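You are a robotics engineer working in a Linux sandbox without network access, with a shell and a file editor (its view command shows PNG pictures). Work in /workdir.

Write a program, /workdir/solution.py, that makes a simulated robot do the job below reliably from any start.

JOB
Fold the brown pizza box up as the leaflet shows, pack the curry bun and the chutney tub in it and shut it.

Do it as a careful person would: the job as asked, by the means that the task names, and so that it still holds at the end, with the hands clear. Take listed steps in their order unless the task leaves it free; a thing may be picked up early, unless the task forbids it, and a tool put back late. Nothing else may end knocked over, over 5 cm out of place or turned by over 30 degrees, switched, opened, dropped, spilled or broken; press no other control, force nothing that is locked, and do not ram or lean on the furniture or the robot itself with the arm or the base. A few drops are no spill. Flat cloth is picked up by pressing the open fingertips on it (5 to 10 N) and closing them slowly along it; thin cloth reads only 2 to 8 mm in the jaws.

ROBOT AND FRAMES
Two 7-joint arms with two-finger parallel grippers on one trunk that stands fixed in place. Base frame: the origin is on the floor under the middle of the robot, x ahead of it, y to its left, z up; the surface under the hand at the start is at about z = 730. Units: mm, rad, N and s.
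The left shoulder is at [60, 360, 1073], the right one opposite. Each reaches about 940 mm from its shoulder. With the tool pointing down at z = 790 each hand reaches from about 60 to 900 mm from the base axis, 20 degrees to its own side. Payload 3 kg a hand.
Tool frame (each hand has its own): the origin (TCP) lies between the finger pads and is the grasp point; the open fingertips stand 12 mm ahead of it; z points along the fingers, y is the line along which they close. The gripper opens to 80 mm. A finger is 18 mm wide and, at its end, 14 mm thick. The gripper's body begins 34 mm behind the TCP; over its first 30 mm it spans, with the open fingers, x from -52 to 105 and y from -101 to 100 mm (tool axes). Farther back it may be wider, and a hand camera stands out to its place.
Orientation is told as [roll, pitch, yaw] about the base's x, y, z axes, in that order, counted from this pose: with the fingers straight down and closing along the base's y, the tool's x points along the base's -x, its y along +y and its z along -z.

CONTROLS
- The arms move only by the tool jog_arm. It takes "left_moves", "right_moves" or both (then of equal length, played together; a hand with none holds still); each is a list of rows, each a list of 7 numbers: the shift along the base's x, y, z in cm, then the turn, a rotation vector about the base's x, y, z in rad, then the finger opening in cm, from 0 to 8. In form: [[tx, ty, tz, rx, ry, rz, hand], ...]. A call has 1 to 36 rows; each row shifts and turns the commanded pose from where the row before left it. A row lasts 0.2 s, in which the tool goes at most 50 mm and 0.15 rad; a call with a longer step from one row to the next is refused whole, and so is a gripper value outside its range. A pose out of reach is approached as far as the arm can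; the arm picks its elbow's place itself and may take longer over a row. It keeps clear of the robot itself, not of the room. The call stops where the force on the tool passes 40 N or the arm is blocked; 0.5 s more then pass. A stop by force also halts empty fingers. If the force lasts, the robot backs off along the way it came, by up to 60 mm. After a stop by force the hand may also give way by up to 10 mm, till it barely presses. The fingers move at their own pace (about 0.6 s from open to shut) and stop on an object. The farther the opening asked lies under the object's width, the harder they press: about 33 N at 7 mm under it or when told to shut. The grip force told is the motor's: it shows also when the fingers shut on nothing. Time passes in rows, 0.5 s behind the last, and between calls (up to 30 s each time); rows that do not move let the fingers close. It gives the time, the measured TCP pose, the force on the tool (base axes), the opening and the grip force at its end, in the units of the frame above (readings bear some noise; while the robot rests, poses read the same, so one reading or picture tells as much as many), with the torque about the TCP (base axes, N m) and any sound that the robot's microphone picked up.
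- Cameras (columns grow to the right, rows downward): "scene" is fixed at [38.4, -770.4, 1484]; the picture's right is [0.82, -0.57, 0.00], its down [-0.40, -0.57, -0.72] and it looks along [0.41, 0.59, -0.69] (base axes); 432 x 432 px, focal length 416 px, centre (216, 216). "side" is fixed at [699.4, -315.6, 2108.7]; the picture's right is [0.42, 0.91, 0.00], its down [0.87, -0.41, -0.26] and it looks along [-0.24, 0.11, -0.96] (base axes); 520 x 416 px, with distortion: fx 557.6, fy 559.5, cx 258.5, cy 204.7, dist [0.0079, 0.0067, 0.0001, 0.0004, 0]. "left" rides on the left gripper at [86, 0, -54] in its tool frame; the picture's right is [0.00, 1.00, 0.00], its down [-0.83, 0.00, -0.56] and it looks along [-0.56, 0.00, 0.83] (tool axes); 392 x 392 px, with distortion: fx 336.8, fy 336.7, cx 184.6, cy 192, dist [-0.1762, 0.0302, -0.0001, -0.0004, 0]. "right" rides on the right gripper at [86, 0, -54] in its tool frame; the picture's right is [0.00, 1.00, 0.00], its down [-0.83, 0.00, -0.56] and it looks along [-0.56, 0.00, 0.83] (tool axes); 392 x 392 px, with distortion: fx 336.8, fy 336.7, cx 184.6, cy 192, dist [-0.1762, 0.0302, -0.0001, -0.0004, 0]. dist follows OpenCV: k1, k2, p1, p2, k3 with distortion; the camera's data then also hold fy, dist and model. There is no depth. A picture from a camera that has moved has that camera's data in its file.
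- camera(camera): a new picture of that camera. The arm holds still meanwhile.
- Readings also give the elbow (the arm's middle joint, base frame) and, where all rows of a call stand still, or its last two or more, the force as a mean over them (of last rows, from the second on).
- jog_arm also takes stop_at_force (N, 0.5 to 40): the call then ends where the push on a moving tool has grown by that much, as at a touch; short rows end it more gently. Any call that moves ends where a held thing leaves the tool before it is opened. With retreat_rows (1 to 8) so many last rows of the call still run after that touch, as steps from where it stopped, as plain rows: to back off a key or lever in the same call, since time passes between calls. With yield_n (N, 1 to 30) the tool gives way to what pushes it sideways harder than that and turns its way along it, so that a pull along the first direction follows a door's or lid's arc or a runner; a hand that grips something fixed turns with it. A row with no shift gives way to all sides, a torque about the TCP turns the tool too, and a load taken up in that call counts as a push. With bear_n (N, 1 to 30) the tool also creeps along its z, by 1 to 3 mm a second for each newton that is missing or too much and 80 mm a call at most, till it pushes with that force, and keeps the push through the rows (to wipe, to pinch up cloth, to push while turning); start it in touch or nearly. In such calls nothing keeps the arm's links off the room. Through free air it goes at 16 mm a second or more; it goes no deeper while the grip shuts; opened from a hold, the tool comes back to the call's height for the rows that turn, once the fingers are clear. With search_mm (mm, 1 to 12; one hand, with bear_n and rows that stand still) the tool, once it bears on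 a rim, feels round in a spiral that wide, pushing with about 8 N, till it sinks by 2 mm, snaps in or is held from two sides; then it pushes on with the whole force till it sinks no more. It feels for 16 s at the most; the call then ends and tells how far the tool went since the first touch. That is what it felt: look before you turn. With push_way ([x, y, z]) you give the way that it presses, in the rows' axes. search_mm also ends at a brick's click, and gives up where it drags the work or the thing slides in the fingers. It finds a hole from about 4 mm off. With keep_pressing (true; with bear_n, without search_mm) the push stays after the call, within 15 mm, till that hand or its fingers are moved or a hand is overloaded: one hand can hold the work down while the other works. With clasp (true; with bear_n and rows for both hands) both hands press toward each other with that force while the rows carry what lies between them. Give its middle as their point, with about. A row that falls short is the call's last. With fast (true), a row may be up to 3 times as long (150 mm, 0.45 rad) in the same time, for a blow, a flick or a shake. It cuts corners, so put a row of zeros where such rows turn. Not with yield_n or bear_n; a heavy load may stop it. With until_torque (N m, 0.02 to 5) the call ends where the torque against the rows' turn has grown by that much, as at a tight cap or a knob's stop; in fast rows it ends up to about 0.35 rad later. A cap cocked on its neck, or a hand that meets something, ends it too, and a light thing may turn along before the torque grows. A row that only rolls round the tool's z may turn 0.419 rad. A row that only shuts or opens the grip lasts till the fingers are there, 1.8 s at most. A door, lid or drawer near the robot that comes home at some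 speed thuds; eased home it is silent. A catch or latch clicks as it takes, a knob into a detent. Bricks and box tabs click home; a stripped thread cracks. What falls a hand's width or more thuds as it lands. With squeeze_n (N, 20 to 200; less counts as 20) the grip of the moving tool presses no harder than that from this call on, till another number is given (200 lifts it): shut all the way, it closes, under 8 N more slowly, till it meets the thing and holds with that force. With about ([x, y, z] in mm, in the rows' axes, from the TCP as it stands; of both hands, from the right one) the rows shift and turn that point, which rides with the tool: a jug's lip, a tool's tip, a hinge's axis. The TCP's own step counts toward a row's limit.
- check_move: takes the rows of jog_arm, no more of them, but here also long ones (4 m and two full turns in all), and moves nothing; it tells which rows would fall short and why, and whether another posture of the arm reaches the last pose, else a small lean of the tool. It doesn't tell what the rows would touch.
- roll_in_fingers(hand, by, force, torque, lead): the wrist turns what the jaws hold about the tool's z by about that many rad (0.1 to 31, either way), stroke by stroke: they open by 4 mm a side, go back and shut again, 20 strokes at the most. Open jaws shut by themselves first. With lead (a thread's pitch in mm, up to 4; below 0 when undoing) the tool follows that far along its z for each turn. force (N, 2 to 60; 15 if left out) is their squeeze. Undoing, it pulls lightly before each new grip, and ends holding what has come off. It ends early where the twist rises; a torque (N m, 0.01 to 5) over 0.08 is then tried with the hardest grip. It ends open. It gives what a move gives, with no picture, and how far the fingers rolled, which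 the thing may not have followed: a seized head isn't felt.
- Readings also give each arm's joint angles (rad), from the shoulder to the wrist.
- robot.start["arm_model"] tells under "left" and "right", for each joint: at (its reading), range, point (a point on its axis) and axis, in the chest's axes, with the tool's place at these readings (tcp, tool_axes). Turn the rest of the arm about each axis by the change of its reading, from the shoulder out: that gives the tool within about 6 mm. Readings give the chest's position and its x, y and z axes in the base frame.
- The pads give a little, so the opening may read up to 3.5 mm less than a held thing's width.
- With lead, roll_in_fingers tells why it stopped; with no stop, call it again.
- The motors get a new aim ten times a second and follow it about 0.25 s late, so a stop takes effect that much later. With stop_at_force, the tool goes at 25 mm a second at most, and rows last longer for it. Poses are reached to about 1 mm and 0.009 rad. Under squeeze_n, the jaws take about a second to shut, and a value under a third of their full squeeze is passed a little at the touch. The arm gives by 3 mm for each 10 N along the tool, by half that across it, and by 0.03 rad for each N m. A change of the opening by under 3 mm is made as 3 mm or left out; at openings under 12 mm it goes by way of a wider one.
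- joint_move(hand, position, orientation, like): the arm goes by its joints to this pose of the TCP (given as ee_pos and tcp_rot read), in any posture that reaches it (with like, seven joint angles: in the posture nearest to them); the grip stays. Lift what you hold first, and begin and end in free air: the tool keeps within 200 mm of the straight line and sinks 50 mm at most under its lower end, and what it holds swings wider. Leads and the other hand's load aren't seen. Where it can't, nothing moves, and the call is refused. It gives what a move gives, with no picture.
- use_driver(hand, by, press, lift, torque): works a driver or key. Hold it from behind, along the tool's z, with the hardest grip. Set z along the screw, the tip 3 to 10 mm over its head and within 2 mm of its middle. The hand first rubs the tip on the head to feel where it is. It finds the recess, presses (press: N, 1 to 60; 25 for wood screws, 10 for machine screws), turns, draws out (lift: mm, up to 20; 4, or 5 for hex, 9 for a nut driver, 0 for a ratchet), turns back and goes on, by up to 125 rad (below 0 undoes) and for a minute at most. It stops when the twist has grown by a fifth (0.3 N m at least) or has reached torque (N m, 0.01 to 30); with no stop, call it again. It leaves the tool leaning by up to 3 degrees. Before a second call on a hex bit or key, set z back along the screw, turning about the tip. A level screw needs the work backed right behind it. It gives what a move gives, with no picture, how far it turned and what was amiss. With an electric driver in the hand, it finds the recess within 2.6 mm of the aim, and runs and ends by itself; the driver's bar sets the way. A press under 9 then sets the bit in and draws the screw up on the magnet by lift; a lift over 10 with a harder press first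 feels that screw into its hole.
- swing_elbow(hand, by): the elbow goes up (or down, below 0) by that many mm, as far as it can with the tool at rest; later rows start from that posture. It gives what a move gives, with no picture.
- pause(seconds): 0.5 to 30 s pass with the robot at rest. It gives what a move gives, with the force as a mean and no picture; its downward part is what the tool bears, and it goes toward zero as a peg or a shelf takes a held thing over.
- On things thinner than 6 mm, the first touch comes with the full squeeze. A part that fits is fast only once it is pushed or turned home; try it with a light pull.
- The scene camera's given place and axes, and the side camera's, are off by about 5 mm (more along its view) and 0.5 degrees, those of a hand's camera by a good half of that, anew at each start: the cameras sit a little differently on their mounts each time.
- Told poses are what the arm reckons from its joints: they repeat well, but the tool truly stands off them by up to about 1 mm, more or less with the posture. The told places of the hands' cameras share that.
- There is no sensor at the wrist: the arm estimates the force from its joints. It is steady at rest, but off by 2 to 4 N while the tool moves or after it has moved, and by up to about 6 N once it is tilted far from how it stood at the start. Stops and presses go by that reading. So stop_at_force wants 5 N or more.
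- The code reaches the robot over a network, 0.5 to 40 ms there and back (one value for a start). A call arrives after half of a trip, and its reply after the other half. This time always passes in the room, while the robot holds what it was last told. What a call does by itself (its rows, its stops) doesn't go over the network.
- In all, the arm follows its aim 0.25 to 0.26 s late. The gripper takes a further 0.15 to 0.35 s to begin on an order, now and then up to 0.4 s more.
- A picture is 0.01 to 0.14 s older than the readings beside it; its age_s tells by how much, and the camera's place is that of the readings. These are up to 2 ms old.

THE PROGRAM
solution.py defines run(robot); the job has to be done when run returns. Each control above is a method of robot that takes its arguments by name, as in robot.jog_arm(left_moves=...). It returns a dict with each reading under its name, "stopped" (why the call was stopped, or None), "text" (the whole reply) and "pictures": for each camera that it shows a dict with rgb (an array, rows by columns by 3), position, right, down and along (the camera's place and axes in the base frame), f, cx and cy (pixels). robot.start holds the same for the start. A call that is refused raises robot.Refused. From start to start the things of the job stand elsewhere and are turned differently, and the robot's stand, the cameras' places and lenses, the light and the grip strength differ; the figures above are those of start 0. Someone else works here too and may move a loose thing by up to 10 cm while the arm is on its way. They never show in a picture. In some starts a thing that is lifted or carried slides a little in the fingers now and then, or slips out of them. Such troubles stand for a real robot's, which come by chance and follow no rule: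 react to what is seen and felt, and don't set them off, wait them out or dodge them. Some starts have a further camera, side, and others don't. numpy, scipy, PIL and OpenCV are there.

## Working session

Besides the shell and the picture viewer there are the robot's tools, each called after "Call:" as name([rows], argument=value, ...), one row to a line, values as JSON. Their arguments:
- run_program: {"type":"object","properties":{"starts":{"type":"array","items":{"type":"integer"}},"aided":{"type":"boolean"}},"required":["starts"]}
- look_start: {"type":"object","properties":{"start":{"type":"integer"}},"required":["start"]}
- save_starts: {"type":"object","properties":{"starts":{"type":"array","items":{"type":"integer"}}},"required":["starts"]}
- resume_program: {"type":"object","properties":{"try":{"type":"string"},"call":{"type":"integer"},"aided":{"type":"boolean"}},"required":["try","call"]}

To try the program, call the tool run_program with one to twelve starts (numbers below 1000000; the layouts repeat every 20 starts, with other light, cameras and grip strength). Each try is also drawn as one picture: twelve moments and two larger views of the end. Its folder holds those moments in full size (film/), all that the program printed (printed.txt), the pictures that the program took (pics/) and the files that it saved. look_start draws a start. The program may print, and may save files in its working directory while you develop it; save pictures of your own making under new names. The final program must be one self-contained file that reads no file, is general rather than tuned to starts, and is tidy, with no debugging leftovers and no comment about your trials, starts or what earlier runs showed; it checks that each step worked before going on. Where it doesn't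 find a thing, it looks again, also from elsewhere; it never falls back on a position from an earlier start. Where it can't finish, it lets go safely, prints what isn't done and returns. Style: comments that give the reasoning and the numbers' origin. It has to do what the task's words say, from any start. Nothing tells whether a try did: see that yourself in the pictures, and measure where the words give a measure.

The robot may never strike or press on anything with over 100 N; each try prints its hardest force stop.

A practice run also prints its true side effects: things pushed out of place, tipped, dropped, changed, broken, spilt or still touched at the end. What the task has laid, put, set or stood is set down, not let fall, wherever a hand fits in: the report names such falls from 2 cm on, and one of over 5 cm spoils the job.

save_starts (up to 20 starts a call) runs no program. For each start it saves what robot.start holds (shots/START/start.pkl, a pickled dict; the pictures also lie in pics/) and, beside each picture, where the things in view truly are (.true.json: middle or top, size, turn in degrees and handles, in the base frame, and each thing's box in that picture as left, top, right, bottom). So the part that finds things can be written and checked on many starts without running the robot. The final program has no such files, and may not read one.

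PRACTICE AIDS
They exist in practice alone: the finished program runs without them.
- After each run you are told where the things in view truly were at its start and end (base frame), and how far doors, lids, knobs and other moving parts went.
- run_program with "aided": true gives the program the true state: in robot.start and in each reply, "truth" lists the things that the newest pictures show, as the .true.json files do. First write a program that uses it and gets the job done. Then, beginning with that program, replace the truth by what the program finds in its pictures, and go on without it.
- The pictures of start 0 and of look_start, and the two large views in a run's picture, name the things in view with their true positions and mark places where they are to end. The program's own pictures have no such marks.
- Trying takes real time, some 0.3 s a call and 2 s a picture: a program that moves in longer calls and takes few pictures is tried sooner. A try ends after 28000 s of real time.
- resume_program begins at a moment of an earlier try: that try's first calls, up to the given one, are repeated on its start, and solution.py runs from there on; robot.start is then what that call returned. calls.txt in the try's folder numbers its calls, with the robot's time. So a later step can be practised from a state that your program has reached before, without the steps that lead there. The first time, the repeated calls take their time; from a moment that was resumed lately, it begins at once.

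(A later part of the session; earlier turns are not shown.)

```bash
cd /workdir; ls; wc -l src/*; cat src/a_head.py src/b_box.py
```

```text
dev
lg
mk
pics
pv
runs
shots
sm
solution.py
src
start0
tmp
   57 src/a_head.py
  112 src/b_box.py
  253 src/c_sight.py
   58 src/c_things.py
  158 src/d_hands.py
  644 src/e_job.py
 1282 total
import math

import cv2
import numpy as np
from scipy.optimize import least_squares
from scipy.spatial.transform import Rotation

TABLE_Z = 730.0        # told by the task
TIP_AHEAD = 12.0       # the fingertips stand this far ahead of the TCP
OPEN = 80.0            # widest opening of the jaws
FINGER_THICK = 14.0    # along the closing line
FINGER_WIDE = 18.0     # across it
LEFT, RIGHT = 'left', 'right'
OTHER = {LEFT: RIGHT, RIGHT: LEFT}
LOST = 'left the tool'  # words of the stop for a lost load


class Failed(Exception):
    """A step did not come off."""


def cos_sin(degrees):
    return math.cos(math.radians(degrees)), math.sin(math.radians(degrees))


def turn_x(degrees):
    c, s = cos_sin(degrees)
    return np.array([[1, 0, 0], [0, c, -s], [0, s, c]])


def turn_y(degrees):
    c, s = cos_sin(degrees)
    return np.array([[c, 0, s], [0, 1, 0], [-s, 0, c]])


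def turn_z(degrees):
    c, s = cos_sin(degrees)
    return np.array([[c, -s, 0], [s, c, 0], [0, 0, 1]])


def vec(*numbers):
    return np.array(numbers, float)


def unit(vectors):
    return vectors / np.linalg.norm(vectors, axis=-1, keepdims=True)


# Tool axes with the fingers straight down. Turned by a quarter, with its camera toward its own
# shoulder's side, a hand takes only 52 mm of room toward the other one, and its jaws close along u.
DOWN = np.diag([-1.0, 1.0, -1.0])
ACROSS = {LEFT: turn_z(-90) @ DOWN, RIGHT: turn_z(90) @ DOWN}


def leaning(hand, degrees):
    """The hand across, with its wrist tipped away from the other arm."""
    return turn_x(degrees if hand == RIGHT else -degrees) @ ACROSS[hand]


# --------------------------------------------------------------------------------------- the box
# Box frame: the origin is on the table under the middle of the base, v points to the front wall,
# u to the side that is farther from the robot, w up. Sizes are measured on the flat blank.

CARD = 3.0                      # thickness; the creases turn about the middle of it
BASE_U, BASE_V = 86.4, 91.6     # creases round the base
SIDE_V, SIDE_DEEP = 88.0, 43.4  # half length and depth of a side; the ears hang on its ends
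FRONT_EDGE_V = 183.0            # free edge of front wall, wall top and inner wall
LID_V, FLAP_V = -134.6, -307.5  # creases at the two ends of the lid
WING_U, WING_DEEP = 81.8, 35.2
SHOULDER_V, SHOULDER_DEEP, SHOULDER_SLANT = -161.0, 30.8, 0.55     # where a finger meets a wing's slanted edge
FLAP_DEEP = 34.7
WALL_TOP = 46.6                 # height of the folded front wall
FAR, NEAR = 1, -1               # sign of u
FRONT, BACK = 1, -1             # sign of v


class Panel:
    """A flat convex piece of the blank. Its first two corners lie on the crease to its parent."""

    def __init__(self, parent, corners):
        self.parent = parent
        corners = np.array(corners, float)
        edges = np.roll(corners, -1, axis=0) - corners
        normals = unit(edges) @ [[0, -1], [1, 0]]
        normals *= np.sign((corners[0] - corners.mean(axis=0)) @ normals[0])
        self.corners, self.normals, self.limits = corners, normals, (corners * normals).sum(axis=1)
        self.pivot = vec(*corners[0], CARD / 2)
        self.axis = np.cross([*-normals[0], 0], [0, 0, 1])
        spots = [(corner + edge * part, normal)
                 for corner, edge, normal, length in zip(corners, edges, normals, np.linalg.norm(edges, axis=1))
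                 for part in np.arange(2.5, length - 2, 3) / length]
        self.rim, self.outward = (np.array(column) for column in zip(*spots))


def _panels():
    def strip(u0, v0, u1, v1):
        return [(-u0, v0), (u0, v0), (u1, v1), (-u1, v1)]

    panels = {'base': Panel(None, strip(BASE_U, -BASE_V, BASE_U, BASE_V)),
              'front wall': Panel('base', strip(87.8, BASE_V, 87.8, 134.7)),
              'wall top': Panel('front wall', strip(85.5, 134.7, 85.5, 141.6)),
              'inner wall': Panel('wall top', strip(84.3, 141.6, 81.4, FRONT_EDGE_V)),
              'back wall': Panel('base', strip(87.8, -BASE_V, 87.8, LID_V)),
              'lid': Panel('back wall', strip(82.4, LID_V, 82.4, FLAP_V)),
              'flap': Panel('lid', strip(77.2, FLAP_V, 65.2, FLAP_V - FLAP_DEEP))}
    side, wing = BASE_U + SIDE_DEEP, WING_U + WING_DEEP
    for sign in (FAR, NEAR):
        def mirrored(*corners):
            return [(sign * u, v) for u, v in corners]

        panels['side', sign] = Panel('base', mirrored(
            (BASE_U, -SIDE_V), (BASE_U, SIDE_V), (side, SIDE_V), (side, -SIDE_V)))
        panels['tab', sign] = Panel('inner wall', mirrored(
            (32, FRONT_EDGE_V), (64, FRONT_EDGE_V), (63, 185.9), (33, 185.9)))
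        panels['wing', sign] = Panel('lid', mirrored(
            (WING_U, -301.6), (WING_U, -139.8), (94.5, -144.9), (105, -156), (wing, -178), (wing, -287.2)))
        for end, tip in ((FRONT, 144.7), (BACK, 138.6)):
            panels['ear', sign, end] = Panel(('side', sign), mirrored(
                (89.3, end * SIDE_V), (127.8, end * SIDE_V), (127.8, end * (tip - 20)), (117.8, end * tip),
                (89.3, end * tip)))
    return panels


PANELS = _panels()


class Box:
    """Where the box lies ('x', 'y', 'yaw') and how far each panel is folded up, in degrees."""

    PLACE = ('x', 'y', 'yaw')

    def __init__(self, values=()):
        self.values = {**dict.fromkeys((*self.PLACE, *PANELS), 0.0), **dict(values)}

    def __getitem__(self, name):
        return self.values[name]

    def but(self, changes):
        return Box({**self.values, **dict(changes)})

    @property
    def place(self):
        return vec(*(self[name] for name in self.PLACE))

    def frames(self):
        """For each panel the turn and shift that take it from the flat blank to the base frame."""
        frames = {'base': (turn_z(self['yaw']), vec(self['x'], self['y'], TABLE_Z))}
        for name, panel in PANELS.items():
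            if panel.parent:
                turn, shift = frames[panel.parent]
                fold = cv2.Rodrigues(panel.axis * math.radians(self[name]))[0]
                frames[name] = turn @ fold, shift + turn @ (panel.pivot - fold @ panel.pivot)
        return frames

    def faces(self, eye):
        """For each panel: its frame, the eye in that frame and the height of the face seen from there."""
        for name, (turn, shift) in self.frames().items():
            own_eye = turn.T @ (eye - shift)
            yield name, turn, shift, own_eye, CARD * (own_eye[2] > CARD / 2)

    def covers(self, eye, rays):
        """Which of the rays meet a face of the card."""
        hit = np.zeros(len(rays), bool)
        for name, turn, _, own_eye, height in self.faces(eye):
            own_rays = rays @ turn
            reach = (height - own_eye[2]) / (own_rays[:, 2] + 1e-12)
            spots = own_eye[:2] + reach[:, None] * own_rays[:, :2]
            hit |= (reach > 0) & (spots @ PANELS[name].normals.T <= PANELS[name].limits).all(axis=1)
        return hit
```

```bash
cd /workdir; cat src/d_hands.py
```

```text
# ---------------------------------------------------------------------------------------- moving

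class Hands:
    """Moves the hands. Places are those of the fingertips' middle, in the frame last set."""

    # Joint angles. With the elbows swung out the hands can work 100 mm apart, else only 200.
    POSTURE = {LEFT: vec(-0.68, 0.28, 1.32, 2.34, -0.4, 0.78, -0.65),
               RIGHT: vec(1.3, -0.88, -1.4, 2.55, -1.02, 1.1, -0.95)}
    SHOULDER = {LEFT: vec(60, 360), RIGHT: vec(60, -360)}
    REACH = 795             # from the shoulder, level, with the fingers down on the table
    ROWS_A_CALL = 36
    ROW_TURN = 0.13        # rad, under the 0.15 allowed

    def __init__(self, robot):
        self.robot = robot
        self.reading = robot.start
        self.aim = {hand: self.pose(hand) for hand in (LEFT, RIGHT)}
        self.grip = {LEFT: OPEN, RIGHT: OPEN}
        self.clicks = 0
        self.set_frame(0, 0, 0)

    def set_frame(self, x, y, yaw):
        self.origin, self.axes = vec(x, y, TABLE_Z), turn_z(yaw)

    def pose(self, hand):
        """Measured TCP and tool axes in the base frame."""
        turn = Rotation.from_euler('xyz', self.reading[hand + '_tcp_rot']).as_matrix()
        return vec(*self.reading[hand + '_ee_pos']), turn @ DOWN

    def _tip_of(self, tcp, tool):
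        return self.axes.T @ (tcp + TIP_AHEAD * tool[:, 2] - self.origin)

    def tip(self, hand):
        return self._tip_of(*self.pose(hand))

    def aimed_tip(self, hand):
        return self._tip_of(*self.aim[hand])

    def aimed_tool(self, hand):
        return self.axes.T @ self.aim[hand][1]

    def force(self, hand):
        return self.axes.T @ vec(*self.reading[hand + '_contact_force'])

    def opening(self, hand):
        return self.reading[hand + '_opening']

    def grip_force(self, hand):
        return self.reading[hand + '_grip_force']

    def reachable(self, hand, tip, easy=False):
        """The nearest place at that height which the arm reaches with the fingers down; if easy, without drawing its
        elbow in. The higher the hand, the sooner the arm meets the body."""
        away = (self.origin + self.axes @ vec(*tip))[:2] - self.SHOULDER[hand]
        distance = np.linalg.norm(away)
        least = np.interp(tip[2], (10, 45, 75, 170), (290, 335, 340, 345) if easy else (245, 277, 305, 320))
        return vec(*tip) + self.axes.T @ vec(*unit(away), 0) * (np.clip(distance, least, self.REACH) - distance)

    def _placed(self, tip, tool):
        tool = self.axes @ tool
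        return self.origin + self.axes @ vec(*tip) - TIP_AHEAD * tool[:, 2], tool

    def _rows(self, hand, stops, tool, grip, step, least=1):
        """Rows through the stops: each a place, or a pair of a place and tool axes. grip may be one for each."""
        tool = self.aimed_tool(hand) if tool is None else tool
        grip = self.grip[hand] if grip is None else grip
        rows, (tcp, axes) = [], self.aim[hand]
        for stop, opening in zip(stops, np.broadcast_to(grip, len(stops))):
            to_tcp, to_axes = self._placed(*stop) if len(stop) == 2 else self._placed(stop, tool)
            shift, turn = to_tcp - tcp, Rotation.from_matrix(to_axes @ axes.T).as_rotvec()
            count = max(least, math.ceil(np.linalg.norm(shift) / step), math.ceil(np.linalg.norm(turn) / self.ROW_TURN))
            rows += [[float(n) for n in (*shift / count / 10, *turn / count, opening / 10)]] * count
            tcp, axes = to_tcp, to_axes
        return rows

    def _play(self, rows, **options):
        length = max(map(len, rows.values()))
        rows = {hand: own + [[0.0] * 6 + own[-1][6:]] * (length - len(own)) for hand, own in rows.items()}
        for first in range(0, length, self.ROWS_A_CALL):
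            part = {hand: own[first:first + self.ROWS_A_CALL] for hand, own in rows.items()}
            self.reading = self.robot.jog_arm(**{hand + '_moves': own for hand, own in part.items()}, **options)
            self.clicks += self.reading['text'].count('click')
            for hand, own in part.items():
                tcp, axes = self.aim[hand]
                for row in own:
                    tcp, axes = tcp + 10 * vec(*row[:3]), Rotation.from_rotvec(row[3:6]).as_matrix() @ axes
                self.aim[hand], self.grip[hand] = (tcp, axes), 10 * own[-1][6]
            short = [f'{key}: {text}' for key, text in self.reading.items() if 'out of reach' in key]
            if self.reading['stopped'] or short:
                self.aim = {hand: self.pose(hand) for hand in self.aim}
                raise Failed(short[0] if short else self.reading['stopped'])

    def go(self, hand, *stops, tool=None, grip=None, step=40, **options):
        """Through the stops, at most step mm a row."""
        self._play({hand: self._rows(hand, stops, tool, grip, step)}, **options)

    def fly(self, hand, *stops, **options):
        """A move that ends in free air. The arm settles about 1 mm off its aim; taking the measured
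        pose as the aim makes the next move correct that."""
        self.go(hand, *stops, **options)
        self.aim[hand] = self.pose(hand)

    def fly_together(self, stops, grip=OPEN, step=40):
        """Each hand to its stop, in step with the other, so that they keep their distance on the way."""
        count = max(len(self._rows(hand, [stop], None, grip, step)) for hand, stop in stops.items())
        self._play({hand: self._rows(hand, [stop], None, grip, step, count) for hand, stop in stops.items()})
        self.aim.update({hand: self.pose(hand) for hand in stops})

    def shift(self, hand, *by, **options):
        self.go(hand, self.aimed_tip(hand) + by, **options)

    def jaws(self, hand, grip, rows=3, **options):
        """A light touch that ends while the jaws move stops the call as a lost load; they go on regardless."""
        try:
            self.go(hand, *[self.aimed_tip(hand)] * rows, grip=grip, **options)
        except Failed as trouble:
            if LOST not in str(trouble):
                raise

    def press(self, hand, force):
        """From a light touch, bears down till the hand pushes with that force. Gives the force reached."""
        for _ in range(4):
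            missing = force - self.force(hand)[2]
            if missing > 2:
                self.shift(hand, 0, 0, -missing / 3.3, step=2)      # the arm gives 3 mm or more for 10 N
        return self.force(hand)[2]

    def touch_down(self, hand):
        """Lowers the hand slowly till it meets something; gives the fingertips' height there."""
        try:
            self.shift(hand, 0, 0, -4 - self.tip(hand)[2], step=2.5, stop_at_force=6)
        except Failed:
            pass
        return self.tip(hand)[2]

    def wait(self, seconds):
        self.reading = self.robot.pause(seconds=seconds)

    def right_elbow_out(self):
        """Whether it stands well outside the upright plane through shoulder and hand: 250 mm in POSTURE. The arm
        draws it in by itself when the hand comes close to the body."""
        x, y = unit(self.pose(RIGHT)[0][:2] - self.SHOULDER[RIGHT])
        return (vec(*self.reading['right_elbow'][:2]) - self.SHOULDER[RIGHT]) @ (y, -x) > 195

    def take_posture(self, hand, tip, tool):
        """In stages, so that the hand does not swing wide on the way."""
        tcp, axes = self._placed(tip, tool)
        angles = Rotation.from_matrix(axes @ DOWN.T).as_euler('xyz')
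        joints = vec(*self.reading[hand + '_joint angles'])
        stages = math.ceil(np.abs(self.POSTURE[hand] - joints).max() / 0.6)
        for like in np.linspace(joints, self.POSTURE[hand], stages + 1)[1:]:
            self.reading = self.robot.joint_move(hand=hand, position=tcp.tolist(), orientation=angles.tolist(),
                                                 like=like.tolist())
            self.aim[hand] = self.pose(hand)
            if self.reading['stopped']:
                raise Failed(self.reading['stopped'])
```

```bash
cd /workdir; cat src/e_job.py
```

```text
class Edge:
    """The free edge of a panel, and the hand that works on it. Across the box that is done with the pad of the open
    hand's outer finger, along it with the side of the shut fingers. A slanted edge is pushed square to itself: by
    slant mm along v for each mm inward. bite is the push that the held box stands up to there."""

    def __init__(self, panel, hand, crease, outward, depth, slant=0.0, bite=21):
        self.panel, self.hand, self.depth, self.slant, self.bite = panel, hand, depth, slant, bite
        self.crease, self.outward = vec(*crease, 0), vec(*outward, 0)
        self.facing = unit(self.outward + (0, slant, 0))
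        self.grip = OPEN if outward[0] else 0

    def finger(self, out, up, into=0.0, lean=0.0):
        """The hand with that finger's lower corner so far out from the crease and up from the table."""
        corner = self.crease + out * self.outward + vec(0, -self.slant * into, up + 0.5)
        if self.grip:       # the wrist is tipped outward by about as much as a hard push tips it inward
            tool = turn_y(2.5 * self.outward[0]) @ ACROSS[self.hand]
            return corner - OPEN / 2 * unit(tool[:, 1] * (tool[:, 1] @ self.outward)), tool
        return corner + FINGER_WIDE / 2 * (self.outward - (0, 0, cos_sin(lean)[1])), leaning(self.hand, 3.5 + lean)

    def against(self, angle, into, under):
        """The finger against the panel at that angle, under mm below its edge and pressed into it. The shut hand
        leans more and more, which keeps its body away from the other one."""
        c, s = cos_sin(angle)
        into *= self.facing @ self.outward
        if angle > 90:
            out, up = (self.depth - under) * c, (self.depth - under) * s
        else:
            out, up = (self.depth - into) * c, (self.depth - 0.3 * into) * s - under
        return self.finger(out + CARD / 2 * s, up + CARD / 2 * (1 - c), into, max(angle - 50, 0) / 4)


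def on_lid(back_wall, lid, along, u=0.0, inside=0.0):
    """A place on the lid's outer face, along mm from its crease, with back wall and lid at these angles."""
    turn, shift = Box({'back wall': back_wall, 'lid': lid}).frames()['lid']
    return turn @ vec(u, LID_V - along, inside) + shift - vec(0, 0, TABLE_Z)


def check(condition, trouble):
    if not condition:
        raise Failed(trouble)


# --------------------------------------------------------------------------------------- the job

class Job:
    TRIES = 4
    HOME = {LEFT: (470, 60, 200), RIGHT: (480, -370, 200)}      # free air with room for a joint move
    REST_V = {LEFT: 170, RIGHT: -300}       # a hand waits over its own end of the blank
    BEST_SPOT = vec(440, -75)       # both arms are at ease over the blank here
    VIEW_HEIGHT = 170               # from here a camera takes in the blank's whole width

    def __init__(self, robot):
        self.robot = robot
        self.hands = Hands(robot)
        self.cameras = {LEFT: Camera(), RIGHT: Camera()}
        self.box = Box()
        self.room = None        # what stands about on the table, and where its edge is
        self.last_seen = {}     # of bun and tub
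        self.held = None        # by which hand, and how, the box is pressed down

    def steps(self):
        return [('find the blank', self.survey),
                ('fold the near side up', lambda: self.fold_side(NEAR)),
                ('move the blank to free room', lambda: self.move_box((170, FRONT_EDGE_V + 32))),
                ('fold the far side up', lambda: self.fold_side(FAR)),
                ('fold the back ears in', lambda: self.fold_ears(BACK, 150)),
                ('fold the front ears in', lambda: self.fold_ears(FRONT, 105)),
                ('fold the front wall up', self.fold_front_wall),
                ('lock the inner wall', self.lock_inner_wall),
                ('set the back ears', lambda: self.fold_ears(BACK, 165, dwell=8)),
                ('bring the lid within reach', lambda: self.move_box((152, BASE_V + 45), Hands.REACH - 20)),
                ('fold the near wing', lambda: self.fold_wing(NEAR)),
                ('fold the far wing', lambda: self.fold_wing(FAR)),
                ('fold the flap', self.fold_flap),
                ('raise back wall and lid', self.raise_lid),
                ('pack the curry bun', lambda: self.pack(BUN)),
                ('pack the chutney tub', lambda: self.pack(TUB)),
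                ('shut the box', self.shut)]

    def work(self):
        steps = self.steps()
        for done, (name, step) in enumerate(steps):
            if not self.attempt(name, step):
                print('Not done:', '; '.join(name for name, _ in steps[done:]))
                return
        print('The box is folded, packed and shut.')

    def attempt(self, name, step):
        for tried in range(self.TRIES):
            try:
                if tried:
                    self.find_again()
                step()
                return True
            except (Failed, self.robot.Refused) as trouble:
                print(f'Could not {name}: {trouble}')
                self.let_go()
        return False

    def let_go(self):
        """Opens jaws that hold something, lifts both hands off the work and takes them apart."""
        hands, self.held = self.hands, None

        def open_up(hand):
            if hands.force(hand)[2] > 6:        # fingers that open under a press jar the arm
                hands.shift(hand, 0, 0, hands.force(hand)[2] / 2.5, step=3)
            if 1.5 < hands.opening(hand) < OPEN - 3:
                hands.jaws(hand, OPEN)

        def lift(height, apart):
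            tips = {LEFT: hands.tip(LEFT) + (0, apart, 0), RIGHT: hands.tip(RIGHT) - (0, apart, 0)}
            hands.fly_together({hand: hands.reachable(hand, (u, v, max(w, height))) for hand, (u, v, w) in tips.items()},
                               grip=None, step=20)

        for move in (lambda: open_up(LEFT), lambda: open_up(RIGHT), lambda: lift(60, 0), lambda: lift(120, 40)):
            for _ in range(2):
                try:
                    move()
                    break
                except (Failed, self.robot.Refused) as trouble:
                    print(f'A hand could not draw back: {trouble}')

    # ---- looking

    def picture(self, hand):
        data = self.robot.camera(camera=hand)['pictures'][hand]
        return Picture(self.cameras[hand], data, [
            (*self.hands.pose(each), hand_blocks(self.hands.opening(each), each == hand)) for each in (LEFT, RIGHT)])

    def believe(self, box):
        self.box = box
        self.hands.set_frame(*box.place)

    def fit(self, box, pictures, changed=None):
        """changed gives panels with the range of angles they may stand at; other folded ones may have crept.
        The place is fitted first, or a small shift of the box is taken for a large turn of a panel."""
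        changed = changed or {}
        choices = [[{name: angle} for angle in range(low, high + 1, 4)] for name, (low, high) in changed.items()]
        loose = {'x': 6, 'y': 6, 'yaw': 2}
        box, _ = fit_box(sweep(box, pictures, choices), pictures, loose, reaches=(16, 8))
        loose.update({name: 10 if name in changed else 3 for name in PANELS if name in changed or box[name]})
        box, share = fit_box(sweep(box, pictures, choices), pictures, loose, reaches=(8, 4, 3))
        check(share > 0.35, 'the box is not seen where it was')
        self.believe(box)

    def look(self, hands, changed=None):
        self.fit(self.box, [self.picture(hand) for hand in hands], changed)

    def view(self, hand, v, height=VIEW_HEIGHT, u=0):
        return self.hands.reachable(hand, (u, v, height), easy=True), ACROSS[hand]

    def look_from(self, hand, v, changed=None, u=0, height=VIEW_HEIGHT):
        """Looks with one hand from there and with the other, unless it holds the box, from where it waits."""
        views = {hand: self.view(hand, v, height, u)}
        if not self.held:
            other_v = max(self.REST_V[LEFT], v + 190) if hand == RIGHT else min(self.REST_V[RIGHT], v - 190)
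            views[OTHER[hand]] = self.view(OTHER[hand], other_v)
        self.hands.fly_together(views)
        self.look(views, changed)

    def go_home(self):
        hands = self.hands
        hands.set_frame(0, 0, 0)
        try:
            hands.fly_together({hand: hands.reachable(hand, (*hands.tip(hand)[:2], 200)) for hand in self.HOME})
            hands.fly_together(self.HOME)
        except Failed:      # an arm at the end of a joint's range gets out of it by the joint move, if it is high enough
            if min(hands.tip(hand)[2] for hand in self.HOME) < 100:
                raise
        for hand, place in self.HOME.items():
            hands.take_posture(hand, place, ACROSS[hand])
        hands.set_frame(*self.box.place)

    def survey(self):
        """Finds the blank, the things and free room from high up, and learns the cameras' true places from
        the blank's outline seen from several sides."""
        hands, pictures = self.hands, []
        hands.set_frame(0, 0, 0)
        tool = turn_y(24) @ DOWN        # the cameras then look nearly straight down
        for left_y, right_y in ((300, -90), (60, -370)):
            hands.fly_together({LEFT: ((430, left_y, 320), tool), RIGHT: ((430, right_y, 320), tool)})
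            pictures += [self.picture(LEFT), self.picture(RIGHT)]
        box, share = fit_box(TopView(pictures).find_box(Box()), pictures, {'x': 20, 'y': 20, 'yaw': 5})
        check(share > 0.2, 'no blank is in view')
        for thing in (BUN, TUB):
            self.last_seen[thing] = next((place for place in map(thing.find, pictures) if place is not None), None)

        self.believe(box)
        self.go_home()
        views = []
        for left_v, right_v, height in ((120, -150, self.VIEW_HEIGHT), (150, -240, 100)):
            hands.fly_together({LEFT: self.view(LEFT, left_v, height), RIGHT: self.view(RIGHT, right_v, height)})
            views += [self.picture(LEFT), self.picture(RIGHT)]
        box, share = fit_box(box, pictures + views, {'x': 20, 'y': 20, 'yaw': 5}, list(self.cameras.values()))
        check(share > 0.45, 'the blank is not seen alike from all sides')
        self.believe(box)
        top = TopView(pictures)
        self.room = top.clutter(box), top.table_edge()

    def free_spot(self, beyond, reach):
        """The place for the box, squared up to the robot, that leaves the hands room all round it, up to the (u, v) beyond,
        and has the far wing within that reach of the left shoulder. It goes little to the right, where the pictures end."""
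        clutter, table_edge = self.room
        best = vec(self.BEST_SPOT[0], max(self.BEST_SPOT[1], self.box['y']))

        def cost(spot):
            low, high = spot + (-150, -375), spot + beyond
            intrusion = np.minimum(clutter - low, high - clutter).min(axis=1)
            too_far = np.linalg.norm(spot + (85, SHOULDER_V - 8) - Hands.SHOULDER[LEFT]) - reach
            return 20 * intrusion.max(initial=0) + 30 * max(too_far, 0) + np.linalg.norm(spot - best)

        return min((vec(x, y) for x in np.arange(max(table_edge + 105, 380), 540, 5)
                    for y in self.box['y'] + np.arange(-80, 160, 5)), key=cost)

    def find_again(self):
        """After a mishap: looks from both ends for the box as it was last folded."""
        if self.room is None:
            return
        self.go_home()
        self.hands.fly_together({LEFT: self.view(LEFT, 150, 240), RIGHT: self.view(RIGHT, -230, 240)})
        pictures, box = [self.picture(LEFT), self.picture(RIGHT)], self.box
        for reach in (120, 40, 15):
            choices = [[{name: box[name] + scale * by} for by in np.linspace(-reach, reach, 17)]
                       for name, scale in (('x', 1), ('y', 1), ('yaw', 0.3))]
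            box = sweep(box, pictures, choices + [self.lid_choice()])
        self.fit(box, pictures)

    def lid_choice(self):
        """How back wall and lid may stand: once the flap is folded, anyhow."""
        if not self.box['flap']:
            return [{}]
        return [{'back wall': wall, 'lid': lid} for wall in range(0, 91, 6) for lid in range(0, wall + 7, 6)]

    # ---- holding and moving the box

    def descend(self, hand, tip, tool, grip=OPEN):
        """Brings the hand down from over the walls to the place."""
        self.hands.fly(hand, *[self.hands.reachable(hand, (*tip[:2], w)) for w in (75, 48) if w > tip[2]], tip,
                       tool=tool, grip=grip, step=30)

    def rise(self, hand, easy=False):
        """Takes the hand up over the walls."""
        u, v, w = self.hands.aimed_tip(hand)
        self.hands.fly(hand, *[self.hands.reachable(hand, (u, v, max(w, height)), easy) for height in (48, 75)],
                       step=25)

    def release(self):
        if self.held:
            hand, self.held = self.held[0], None
            self.hands.shift(hand, 0, 0, 14, step=7)
            self.rise(hand, easy=True)

    def hold(self, hand, v, force=28, u=None, grip=OPEN):
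        """Presses the card onto the table with the open fingers. Their friction stands up to nearly that force
        where the push points at them, and to about half of it where it passes 110 mm aside."""
        hands = self.hands
        if self.held != (hand, v, u):
            self.release()
            if not hands.right_elbow_out():
                self.go_home()
            self.look_from(hand, v, height=90)
            above = self.view(hand, v, 45)[0]       # off the middle where the arm is cramped
            place = np.clip(above[0], 0, 45) if u is None else u, v
            hands.fly(hand, above, (*place, 12), grip=grip, step=30)
            hands.go(hand, (*place, 4.5), (*place, 1), step=2.5)
            self.held = hand, v, u
        check(hands.press(hand, force) > force / 2, 'the holding hand meets nothing')

    def pinch_side(self, hand, sign, v, tool):
        """Takes a side between the jaws, which sets it upright."""
        hands = self.hands
        self.descend(hand, (sign * 92, v, 14), tool)
        hands.go(hand, (sign * 92, v, 9), (sign * BASE_U, v, 9), step=3)
        hands.jaws(hand, 0, rows=5, squeeze_n=35)
        check(1 < hands.opening(hand) < 8, 'the side is not between the jaws')

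    def unpinch(self, hand):
        self.hands.jaws(hand, OPEN)
        self.rise(hand)

    def move_box(self, beyond, reach=np.inf):
        """Slides the box to the free spot by its near side."""
        hands, goal = self.hands, vec(*self.free_spot(beyond, reach), 0)
        for _ in range(self.TRIES):
            if (np.abs(self.box.place - goal) < (12, 12, 3)).all():
                return
            self.release()
            hands.fly(RIGHT, self.view(RIGHT, self.REST_V[RIGHT]))
            self.pinch_side(LEFT, NEAR, 0, ACROSS[LEFT])
            start = self.box.place
            self.believe(self.box.but(zip(Box.PLACE, goal)))
            hands.fly(RIGHT, self.view(RIGHT, self.REST_V[RIGHT]))
< truncated lines 295-365 >
...2 * abs(c) + FINGER_WIDE / 2 * abs(s) + CARD / 2 + gap
                u, v = BASE_U + 30 * slope - 36 * s + clear * c, SIDE_V + 36 * c + clear * s
                tip = vec(sign * u, end * v, height + 22 * slope * s) - roll[:, 0] * sign * (grip + FINGER_THICK) / 2
                return tip, roll @ leaning(hand, min(angle / 8, 14))

            def beyond(stop):
                (u, _, w), _ = stop
                return (u, end * 170, w), roll @ ACROSS[hand]

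            first = max(self.box['ear', sign, end] - 25, 0)
            hands.go(hand, beyond(against(first, 14)), against(first, 14), step=30)
            hands.go(hand, *map(against, np.linspace(first, top, 11)), step=15)
            if dwell:
                hands.wait(dwell)
            hands.go(hand, *map(against, range(top - 15, 44, -15)), against(45, 10), beyond(against(45, 10)), step=20)
        hands.go(hand, hands.reachable(hand, (0, end * 170, 75)))
        ears = [('ear', sign, end) for sign in (FAR, NEAR)]
        self.believe(self.box.but(dict.fromkeys(ears, 0.63 * (top - 30) + 1.5 * dwell)))
        self.look_from(hand, 130 * end, dict.fromkeys(ears, (0, 110)))
        check(min(self.box[ear] for ear in ears) > 35, 'an ear still stands out')

    def fold_front_wall(self):
        """Front wall, wall top and inner wall go up as one."""
        edge = Edge('front wall', LEFT, (0, BASE_V), (0, 1), FRONT_EDGE_V - BASE_V)
        self.pry(edge, lambda: self.hold(RIGHT, -64), 170)
        self.bend(edge, 110, 15)
        self.look_from(LEFT, 170, {'front wall': (0, 90)})
        check(self.box['front wall'] > 30, 'it does not stay up')

    def lock_inner_wall(self):
        """The rear finger pushes the inner wall over the ears and down, the jaws press it against the front
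        wall till its tabs are in their slots. Meanwhile the right hand sets one side after the other
        upright, so that its ear gets between the two walls."""
        hands = self.hands
        self.release()
        self.pinch_side(RIGHT, FAR, -65, leaning(RIGHT, 15))
        hands.shift(RIGHT, 0, 0, -7, step=2)
        hands.fly(LEFT, (0, 215, 110), (0, 215, 45), tool=DOWN, grip=30)
        roof = ((169, 50), (149, 62), (129, 72), (114, 76), (103, 71), (95, 64), (90, 57), (87, 52))
        hands.go(LEFT, *[(0, v, w) for v, w in roof], step=6)
        hands.shift(RIGHT, 0, 0, 7, step=3)
        self.unpinch(RIGHT)
        self.pinch_side(RIGHT, NEAR, -65, leaning(RIGHT, 15))
        hands.go(LEFT, (0, 83, 45), (0, 81, 38), (0, 80, 30), (0, 80, 10), step=3)
        self.unpinch(RIGHT)
        hands.go(LEFT, (0, 80, 5.5), step=2)
        self.seat_tabs()
        self.believe(self.box.but({'front wall': 90, 'wall top': 82, 'inner wall': 98, ('side', FAR): 88,
                                   ('side', NEAR): 88, ('ear', FAR, FRONT): 90, ('ear', NEAR, FRONT): 90}))
        walls = dict.fromkeys(('front wall', ('side', FAR), ('side', NEAR)), (45, 95))
        self.look_from(RIGHT, -130, walls)
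        check(min(self.box[name] for name in walls) > 80, 'the walls spring open')

    def seat_tabs(self):
        """With the jaws round the two walls: squeezes them together, which brings the tabs over their slots,
        and draws the inner one down till they catch. A push on the wall's top then clicks them home."""
        hands, clicks = self.hands, self.hands.clicks
        for _ in range(self.TRIES + 1):
            hands.go(LEFT, *[(0, 85, 5.5)] * 8, grip=0, squeeze_n=200, step=2)
            check(hands.opening(LEFT) < 13, 'the two walls do not come together')      # three layers are 9 mm
            hands.jaws(LEFT, 0, squeeze_n=20)       # so that the layers can slide on each other
            hands.press(LEFT, 21)
            hands.go(LEFT, (0, 85, 5), step=3)
            hands.jaws(LEFT, 20, rows=5)
            if not self.holds():        # a wall that springs back pushes the jaws open
                break
        else:
            raise Failed('the tabs do not catch')
        hands.shift(LEFT, 0, 0, 60, step=20)
        for u in (0, -45, 45):
            hands.fly(LEFT, (u, 88, 56), grip=0)
            hands.go(LEFT, (u, 88, WALL_TOP - 1), step=2)
            firm = hands.press(LEFT, 22) > 15 and abs(hands.tip(LEFT)[2] - WALL_TOP) < 3
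            hands.go(LEFT, (u, 88, 65), step=10)
            check(firm, 'the wall has sprung open')
            if hands.clicks >= clicks + 2:
                return

    def fold_wing(self, sign):
        """A wing has to stand square by itself to pass inside the side: it is pressed nearly flat for a while. Being
        short, it takes a harder push than a side; at its slanted shoulder that push points at the holding hand."""
        edge = Edge(('wing', sign), LEFT, (sign * WING_U, SHOULDER_V), (sign, 0), SHOULDER_DEEP, SHOULDER_SLANT)
        self.pry(edge, lambda: self.hold(RIGHT, -272, u=-9 * sign, grip=72), -100)      # clear of both wings' sweep
        edge = Edge(edge.panel, LEFT, (sign * WING_U, -174), (sign, 0), WING_DEEP)
        self.bend(edge, 160, 7, dwell=20, press=[edge.finger(-26, up) for up in (9, 7, 5)])
        self.look_from(LEFT, -100, {edge.panel: (0, 110)}, u=75 * sign)
        check(self.box[edge.panel] > 82, 'it springs back too far')

    def fold_flap(self):
        """The flap has to stay about 15 degrees short of square: its spring is what holds the lid shut."""
        edge = Edge('flap', RIGHT, (0, FLAP_V), (0, -1), FLAP_DEEP, bite=26)
        self.pry(edge, lambda: self.hold(LEFT, -185), -380)
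        self.bend(edge, 145, 8)
        self.release()
        self.look_from(RIGHT, -380, {'flap': (0, 110)}, u=75)
        check(self.box['flap'] > 50, 'it springs back too far')

    def raise_lid(self):
        """The lid is lifted by its far wing till it stays off the table, then pushed upright from behind."""
        hands = self.hands
        self.hold(LEFT, 55, force=16)
        if self.box['back wall'] < 12:
            def by_wing(angle):
                return on_lid(angle, 0, 127, WING_U, 13.5), leaning(RIGHT, 15 - 0.8 * angle)

            tip, tool = by_wing(0)
            hands.fly(RIGHT, tip + (0, -13, 50), tool=tool, grip=30)
            hands.go(RIGHT, tip, step=15)
            hands.jaws(RIGHT, 0, rows=5, squeeze_n=20)
            check(1 < hands.opening(RIGHT) < 8, 'the wing is not between the jaws')
            hands.go(RIGHT, *map(by_wing, (*range(5, 71, 6), *range(64, 21, -7))), step=25)
            hands.jaws(RIGHT, 30)
            hands.shift(RIGHT, *hands.aimed_tool(RIGHT)[:, 2] * -50)
            self.look_from(RIGHT, -300, {'back wall': (0, 45)})
            check(self.box['back wall'] > 12, 'the lid falls back onto the table')

        tool = leaning(RIGHT, 30)

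        def behind(angle):
            return on_lid(min(angle, 90), max(angle - 90, 0), 160) - turn_x(30) @ vec(0, FINGER_WIDE / 2, 0)

        first = self.box['back wall'] - 4
        hands.fly(RIGHT, behind(first) + (0, -50, 90), behind(first) + (0, -45, 0), tool=tool, grip=0)
        hands.go(RIGHT, *map(behind, np.linspace(first, 103, 13)), step=20)
        hands.wait(30)
        hands.go(RIGHT, *map(behind, np.linspace(95, 35, 8)), behind(35) + (0, -40, 0), behind(35) + (0, -40, 60), step=25)
        self.release()
        self.look_from(RIGHT, -320, {'back wall': (0, 80)}, height=200)
        check(self.box['back wall'] > 30, 'the back wall does not stay up')

    # ---- packing

    def search(self, thing):
        """Looks where the thing was last seen, then round there, then all over the left hand's part of the table."""
        hands, last = self.hands, self.last_seen[thing]
        views = [(x, y, 260) for y in (120, 320, -100) for x in (400, 600)]
        if last is not None:
            views = [(*last[:2], 150), (*last[:2], 260)] + views
        hands.set_frame(0, 0, 0)
        for x, y, height in views:
            # Its camera stands 86 mm aside and looks 34 degrees inward: this brings the place between the fingers.
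            hands.fly(LEFT, hands.reachable(LEFT, (x, y - 20 + 0.25 * height, height)), tool=ACROSS[LEFT], grip=OPEN)
            place = thing.find(self.picture(LEFT))
            if place is not None:
                return place
        raise Failed('it is nowhere to be seen')

    def hover(self, thing, place):
        """Comes close over the thing, jaws across it, till a last look finds it still there. Gives its frame."""
        hands = self.hands
        for _ in range(4):
            yaw = (place[3] + 135) % 180 - 135 if thing is BUN else 0      # least turn to how it goes into the box
            hands.set_frame(*place[:2], yaw)
            hands.fly(LEFT, (20, 0, 85), tool=DOWN, grip=72)
            seen = thing.find(self.picture(LEFT))
            if seen is not None and np.linalg.norm(seen[:2] - place[:2]) < 15:
                frame = *seen[:2], yaw + ((seen[3] - yaw + 90) % 180 - 90 if thing is BUN else 0)
                hands.set_frame(*frame)
                self.last_seen[thing] = seen
                return frame
            place = self.search(thing) if seen is None else seen
        raise Failed('it does not lie still')

    def in_tray(self, thing, place):
        """Whether the thing stands on the base, clear of where wings and flap come down."""
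        u, v, _ = turn_z(-self.box['yaw']) @ (place[:3] - vec(self.box['x'], self.box['y'], 0))
        extent = np.linalg.norm(turn_z(place[3] - self.box['yaw']) * thing.half_axes, axis=1)
        return abs(u) + extent[0] < 76 and -84 < v - extent[1] and v + extent[1] < 72 and place[2] < 12

    def take(self, thing):
        """Takes the thing that lies under the hand, and gives the height of its foot."""
        hands = self.hands
        hands.fly(LEFT, (0, 0, 50), tool=DOWN)
        foot = hands.touch_down(LEFT)       # on the board, the table or the card
        check(foot < BOARD + 6, 'a finger meets it from above')
        hands.go(LEFT, (0, 0, foot + 4.5), step=3)
        hands.jaws(LEFT, 56, squeeze_n=20)
        for width in (thing.grip, thing.grip - 3.2):
            hands.jaws(LEFT, width)
            for _ in range(4):      # jaws that take a soft thing for a rigid one press on for a moment, then come back
                hands.wait(1)
                if hands.opening(LEFT) > width - 1:
                    break
            if self.holds(least=0.9):
                return foot
        raise Failed('the jaws close on nothing')

    def holds(self, least=0.6):
        """Empty jaws read under 0.3 N. The reading is noisy, so a low one is taken again."""
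        for _ in range(3):
            if self.hands.grip_force(LEFT) > least:
                return True
            self.hands.wait(0.5)
        return False

    def carry(self, tip, **options):
        """So light a grip may be told as lost when it is not."""
        for _ in range(self.TRIES):
            try:
                self.hands.fly(LEFT, tip, **options)
                break
            except Failed as trouble:
                if LOST not in str(trouble) or not self.holds():
                    raise
        else:
            raise Failed('the hand does not get there with it')
        check(self.holds(), 'it has slipped out of the jaws')

    def bring(self, frame, spot, tool, over_foot):
        """Lifts what the hand holds well over the walls and sets its foot down on the spot."""
        height = WALL_TOP + 20 + over_foot
        self.carry((*self.hands.tip(LEFT)[:2], height), step=10)
        self.hands.set_frame(*frame)
        self.carry((*spot[:2], height), tool=tool, step=20)
        self.carry(vec(*spot) + (0, 0, over_foot + 5), step=10)
        self.carry(vec(*spot) + (0, 0, over_foot), step=2)

    def pack(self, thing):
        """The bun goes lengthwise into the near half, the tub beside it: both stay clear of wings and flap."""
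        hands = self.hands
        u, tool = (-24, ACROSS[LEFT]) if thing is BUN else (40, DOWN)
        place = self.search(thing)
        if self.in_tray(thing, place):
            return
        source = self.hover(thing, place)
        foot = self.take(thing)
        over_foot = hands.tip(LEFT)[2] - foot
        try:
            self.bring(self.box.place, (u, -5, CARD), tool, over_foot)
        except Failed:
            if self.holds():
                self.bring(source, (0, 0, foot), DOWN, over_foot)
            raise
        hands.jaws(LEFT, 62, rows=4)
        hands.go(LEFT, (u, -5, 90), step=20)
        hands.fly(LEFT, self.view(LEFT, 30, 150), grip=OPEN)
        picture = self.picture(LEFT)
        self.fit(self.box, [picture, self.picture(RIGHT)])
        place = self.last_seen[thing] = thing.find(picture)
        check(place is not None and self.in_tray(thing, place), 'it does not lie inside the tray')

    # ---- shutting

    def shut(self):
        """The front finger of the open right hand brings the lid over. The left fingertips first keep the tray
        from sliding, then bend the flap in behind the front wall."""
        hands = self.hands
        back_wall, first = self.box['back wall'], self.box['back wall'] + self.box['lid'] - 7

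        def pushing(angle):
            """angle counts back wall and lid together. The finger backs toward the crease to make room."""
            wall = min(back_wall + angle - first - 7, 90)
            along, lean = np.interp(angle, (110, 145, 160), (160, 87, 76)), np.interp(angle, (130, 160), (30, 20))
            corner = OPEN / 2 + FINGER_THICK * (180 - angle > lean)
            return on_lid(wall, angle - wall, along) - turn_x(lean) @ vec(0, corner, 0), turn_x(lean) @ DOWN

        hands.fly(LEFT, ((0, 170, 130), DOWN), ((0, 170, 130), ACROSS[RIGHT]), ((0, 125, 70), turn_x(-60) @ ACROSS[RIGHT]),
                  grip=0)
        hands.go(LEFT, (0, 96, 45), step=8)
        tip, tool = pushing(first)
        hands.fly(RIGHT, tip + (0, -50, 70), tip + (0, -25, 0), tool=tool, grip=OPEN)
        hands.go(RIGHT, *map(pushing, np.linspace(first, 150, 20)), step=15)
        hands.go(RIGHT, *map(pushing, (160, 166)), step=3, stop_at_force=12)        # a wing that lands on a side stops it
        hands.go(LEFT, (0, 112, 45), (0, 112, 56.5), (0, 95, 56.5), step=8)
        hands.go(LEFT, (0, 83, 56.5), step=2)
        hands.go(RIGHT, pushing(172), step=1)
        hands.go(LEFT, (0, 125, 58), step=5)
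        hands.go(RIGHT, pushing(180), step=1, stop_at_force=20)
        hands.shift(RIGHT, 0, -4, 15, step=5)
        hands.fly(RIGHT, (0, -110, 130), step=20)
        hands.fly(LEFT, ((0, 170, 130), ACROSS[RIGHT]), ((0, 170, 150), DOWN))
        self.believe(self.box.but({'back wall': 89, 'lid': 91, 'flap': 88}))
        hands.fly_together({LEFT: self.view(LEFT, 200, 110), RIGHT: self.view(RIGHT, -200, 110)})
        pictures = [self.picture(LEFT), self.picture(RIGHT)]
        self.fit(sweep(self.box, pictures, [self.lid_choice()]), pictures, {'lid': (0, 96)})
        check(self.box['lid'] > 86, 'the lid does not stay down')


def run(robot):
    Job(robot).work()
```

```bash
cd /workdir; sed -n 285,372p src/e_job.py
```

```text
        hands, goal = self.hands, vec(*self.free_spot(beyond, reach), 0)
        for _ in range(self.TRIES):
            if (np.abs(self.box.place - goal) < (12, 12, 3)).all():
                return
            self.release()
            hands.fly(RIGHT, self.view(RIGHT, self.REST_V[RIGHT]))
            self.pinch_side(LEFT, NEAR, 0, ACROSS[LEFT])
            start = self.box.place
            self.believe(self.box.but(zip(Box.PLACE, goal)))
            hands.fly(RIGHT, self.view(RIGHT, self.REST_V[RIGHT]))
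            hands.set_frame(0, 0, 0)
            hands.go(LEFT, *[(turn_z(yaw) @ vec(-BASE_U, 0, 9) + (x, y, 0), turn_z(yaw) @ ACROSS[LEFT])
                             for x, y, yaw in np.linspace(start, goal, 13)[1:]], step=15)
            hands.set_frame(*goal)
            self.unpinch(LEFT)
            self.look_from(LEFT, 110)
        raise Failed('the box does not follow the hand')

    # ---- folding

    def drag_up(self, edge):
        """The fingertip stands on the table beside a flat panel, is pressed against its cut edge and takes it up by
        friction. That takes about 14 N on the edge."""
        hands, hand, depth = self.hands, edge.hand, edge.depth
        self.descend(hand, *edge.finger(depth + 7, 8), edge.grip)
        hands.go(hand, *[edge.finger(depth + 6, up) for up in (2.5, *np.arange(1.6, -2.1, -0.9))], step=3)
        level = np.clip(hands.tip(hand)[2] - edge.finger(0, 0)[0][2], -1, 1)        # of the table, as the arm reckons
        bite = [edge.against(0, into, -level - up) for into, up in ((-6, 0.8), (3.5, 0.8), (3.5, -2.5), (9, -2.5))]
        hands.go(hand, *bite, step=2.5)
        into = 9 + np.clip((edge.bite - hands.force(hand) @ edge.facing) / 2.5, -3, 4)     # the arms give 1 mm for 2.5 N
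        hands.go(hand, edge.against(0, into, 2.5 - level), step=2.5)
        hands.go(hand, *[edge.against(angle, into + angle / 20, 2.5 - level) for angle in range(6, 49, 7)], step=8)
        hands.go(hand, edge.finger(depth + 10, 35), step=20)
        self.rise(hand)

    def pry(self, edge, hold, view_v):
        """Gets a flat panel to stay off the table. A crease keeps about 0.56 of what it is bent past 10 degrees."""
        for _ in range(6):
            hold()
            if self.box[edge.panel] > 6:
                return
            self.drag_up(edge)
            self.look_from(edge.hand, view_v, {edge.panel: (0, 28)})
        raise Failed('its edge does not come off the table')

    def bend(self, edge, top, under, dwell=0, press=()):
        """Slides the finger under a pried panel and carries it over to the angle top. The longer the crease is
        kept there, the less it springs back."""
        hands, hand, depth, rest = self.hands, edge.hand, edge.depth, self.box[edge.panel]
        out = depth * cos_sin(rest)[0]
        self.descend(hand, *edge.finger(out + 8, 8), edge.grip)
        way = [edge.against(angle, 5, under) for angle in (*range(20, top, 10), top) if angle > rest]
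        hands.go(hand, edge.finger(out + 5, 2), edge.finger(out - 3, 2), *way, *press, step=6)
        if dwell:
            hands.wait(dwell)
        hands.go(hand, *[edge.against(angle, 5, under) for angle in range(top - 10, 60, -15)],
                 edge.finger(0.8 * depth + 5, 0.75 * depth), edge.finger(0.8 * depth + 5, depth + 30), step=20)

    def fold_side(self, sign):
        edge = Edge(('side', sign), LEFT, (sign * BASE_U, 53), (sign, 0), SIDE_DEEP)
        self.pry(edge, lambda: self.hold(RIGHT, -53), 130)
        self.bend(edge, 128, 10, dwell=20)
        self.look_from(LEFT, 130, {edge.panel: (0, 90)}, u=80 * sign)       # from the middle, 50 degrees look like none
        check(self.box[edge.panel] > 50, 'it does not stay up')

    def fold_ears(self, end, top, dwell=0):
        """The outer finger of the half open hand sweeps each ear round its crease, 36 mm out from it."""
        hands, hand, grip = self.hands, LEFT if end == FRONT else RIGHT, 50
        if end == FRONT:
            self.hold(RIGHT, -64, force=24)
        else:
            self.hold(LEFT, 64 if self.box['front wall'] else 112, force=18)
        height = 25
        hands.fly(hand, hands.reachable(hand, (0, end * 170, 75)), (0, end * 170, height), tool=ACROSS[hand], grip=grip)
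        for sign in (FAR, NEAR):
            slope = 1 / math.tan(math.radians(self.box['side', sign] + 5))
            roll = turn_y(-7 * sign)    # takes the wrist away from the leaflet, or from the right shoulder

            def against(angle, gap=0.0):
                c, s = cos_sin(angle)
                clear = FINGER_THICK / 2 * abs(c) + FINGER_WIDE / 2 * abs(s) + CARD / 2 + gap
                u, v = BASE_U + 30 * slope - 36 * s + clear * c, SIDE_V + 36 * c + clear * s
                tip = vec(sign * u, end * v, height + 22 * slope * s) - roll[:, 0] * sign * (grip + FINGER_THICK) / 2
                return tip, roll @ leaning(hand, min(angle / 8, 14))

            def beyond(stop):
                (u, _, w), _ = stop
                return (u, end * 170, w), roll @ ACROSS[hand]
```

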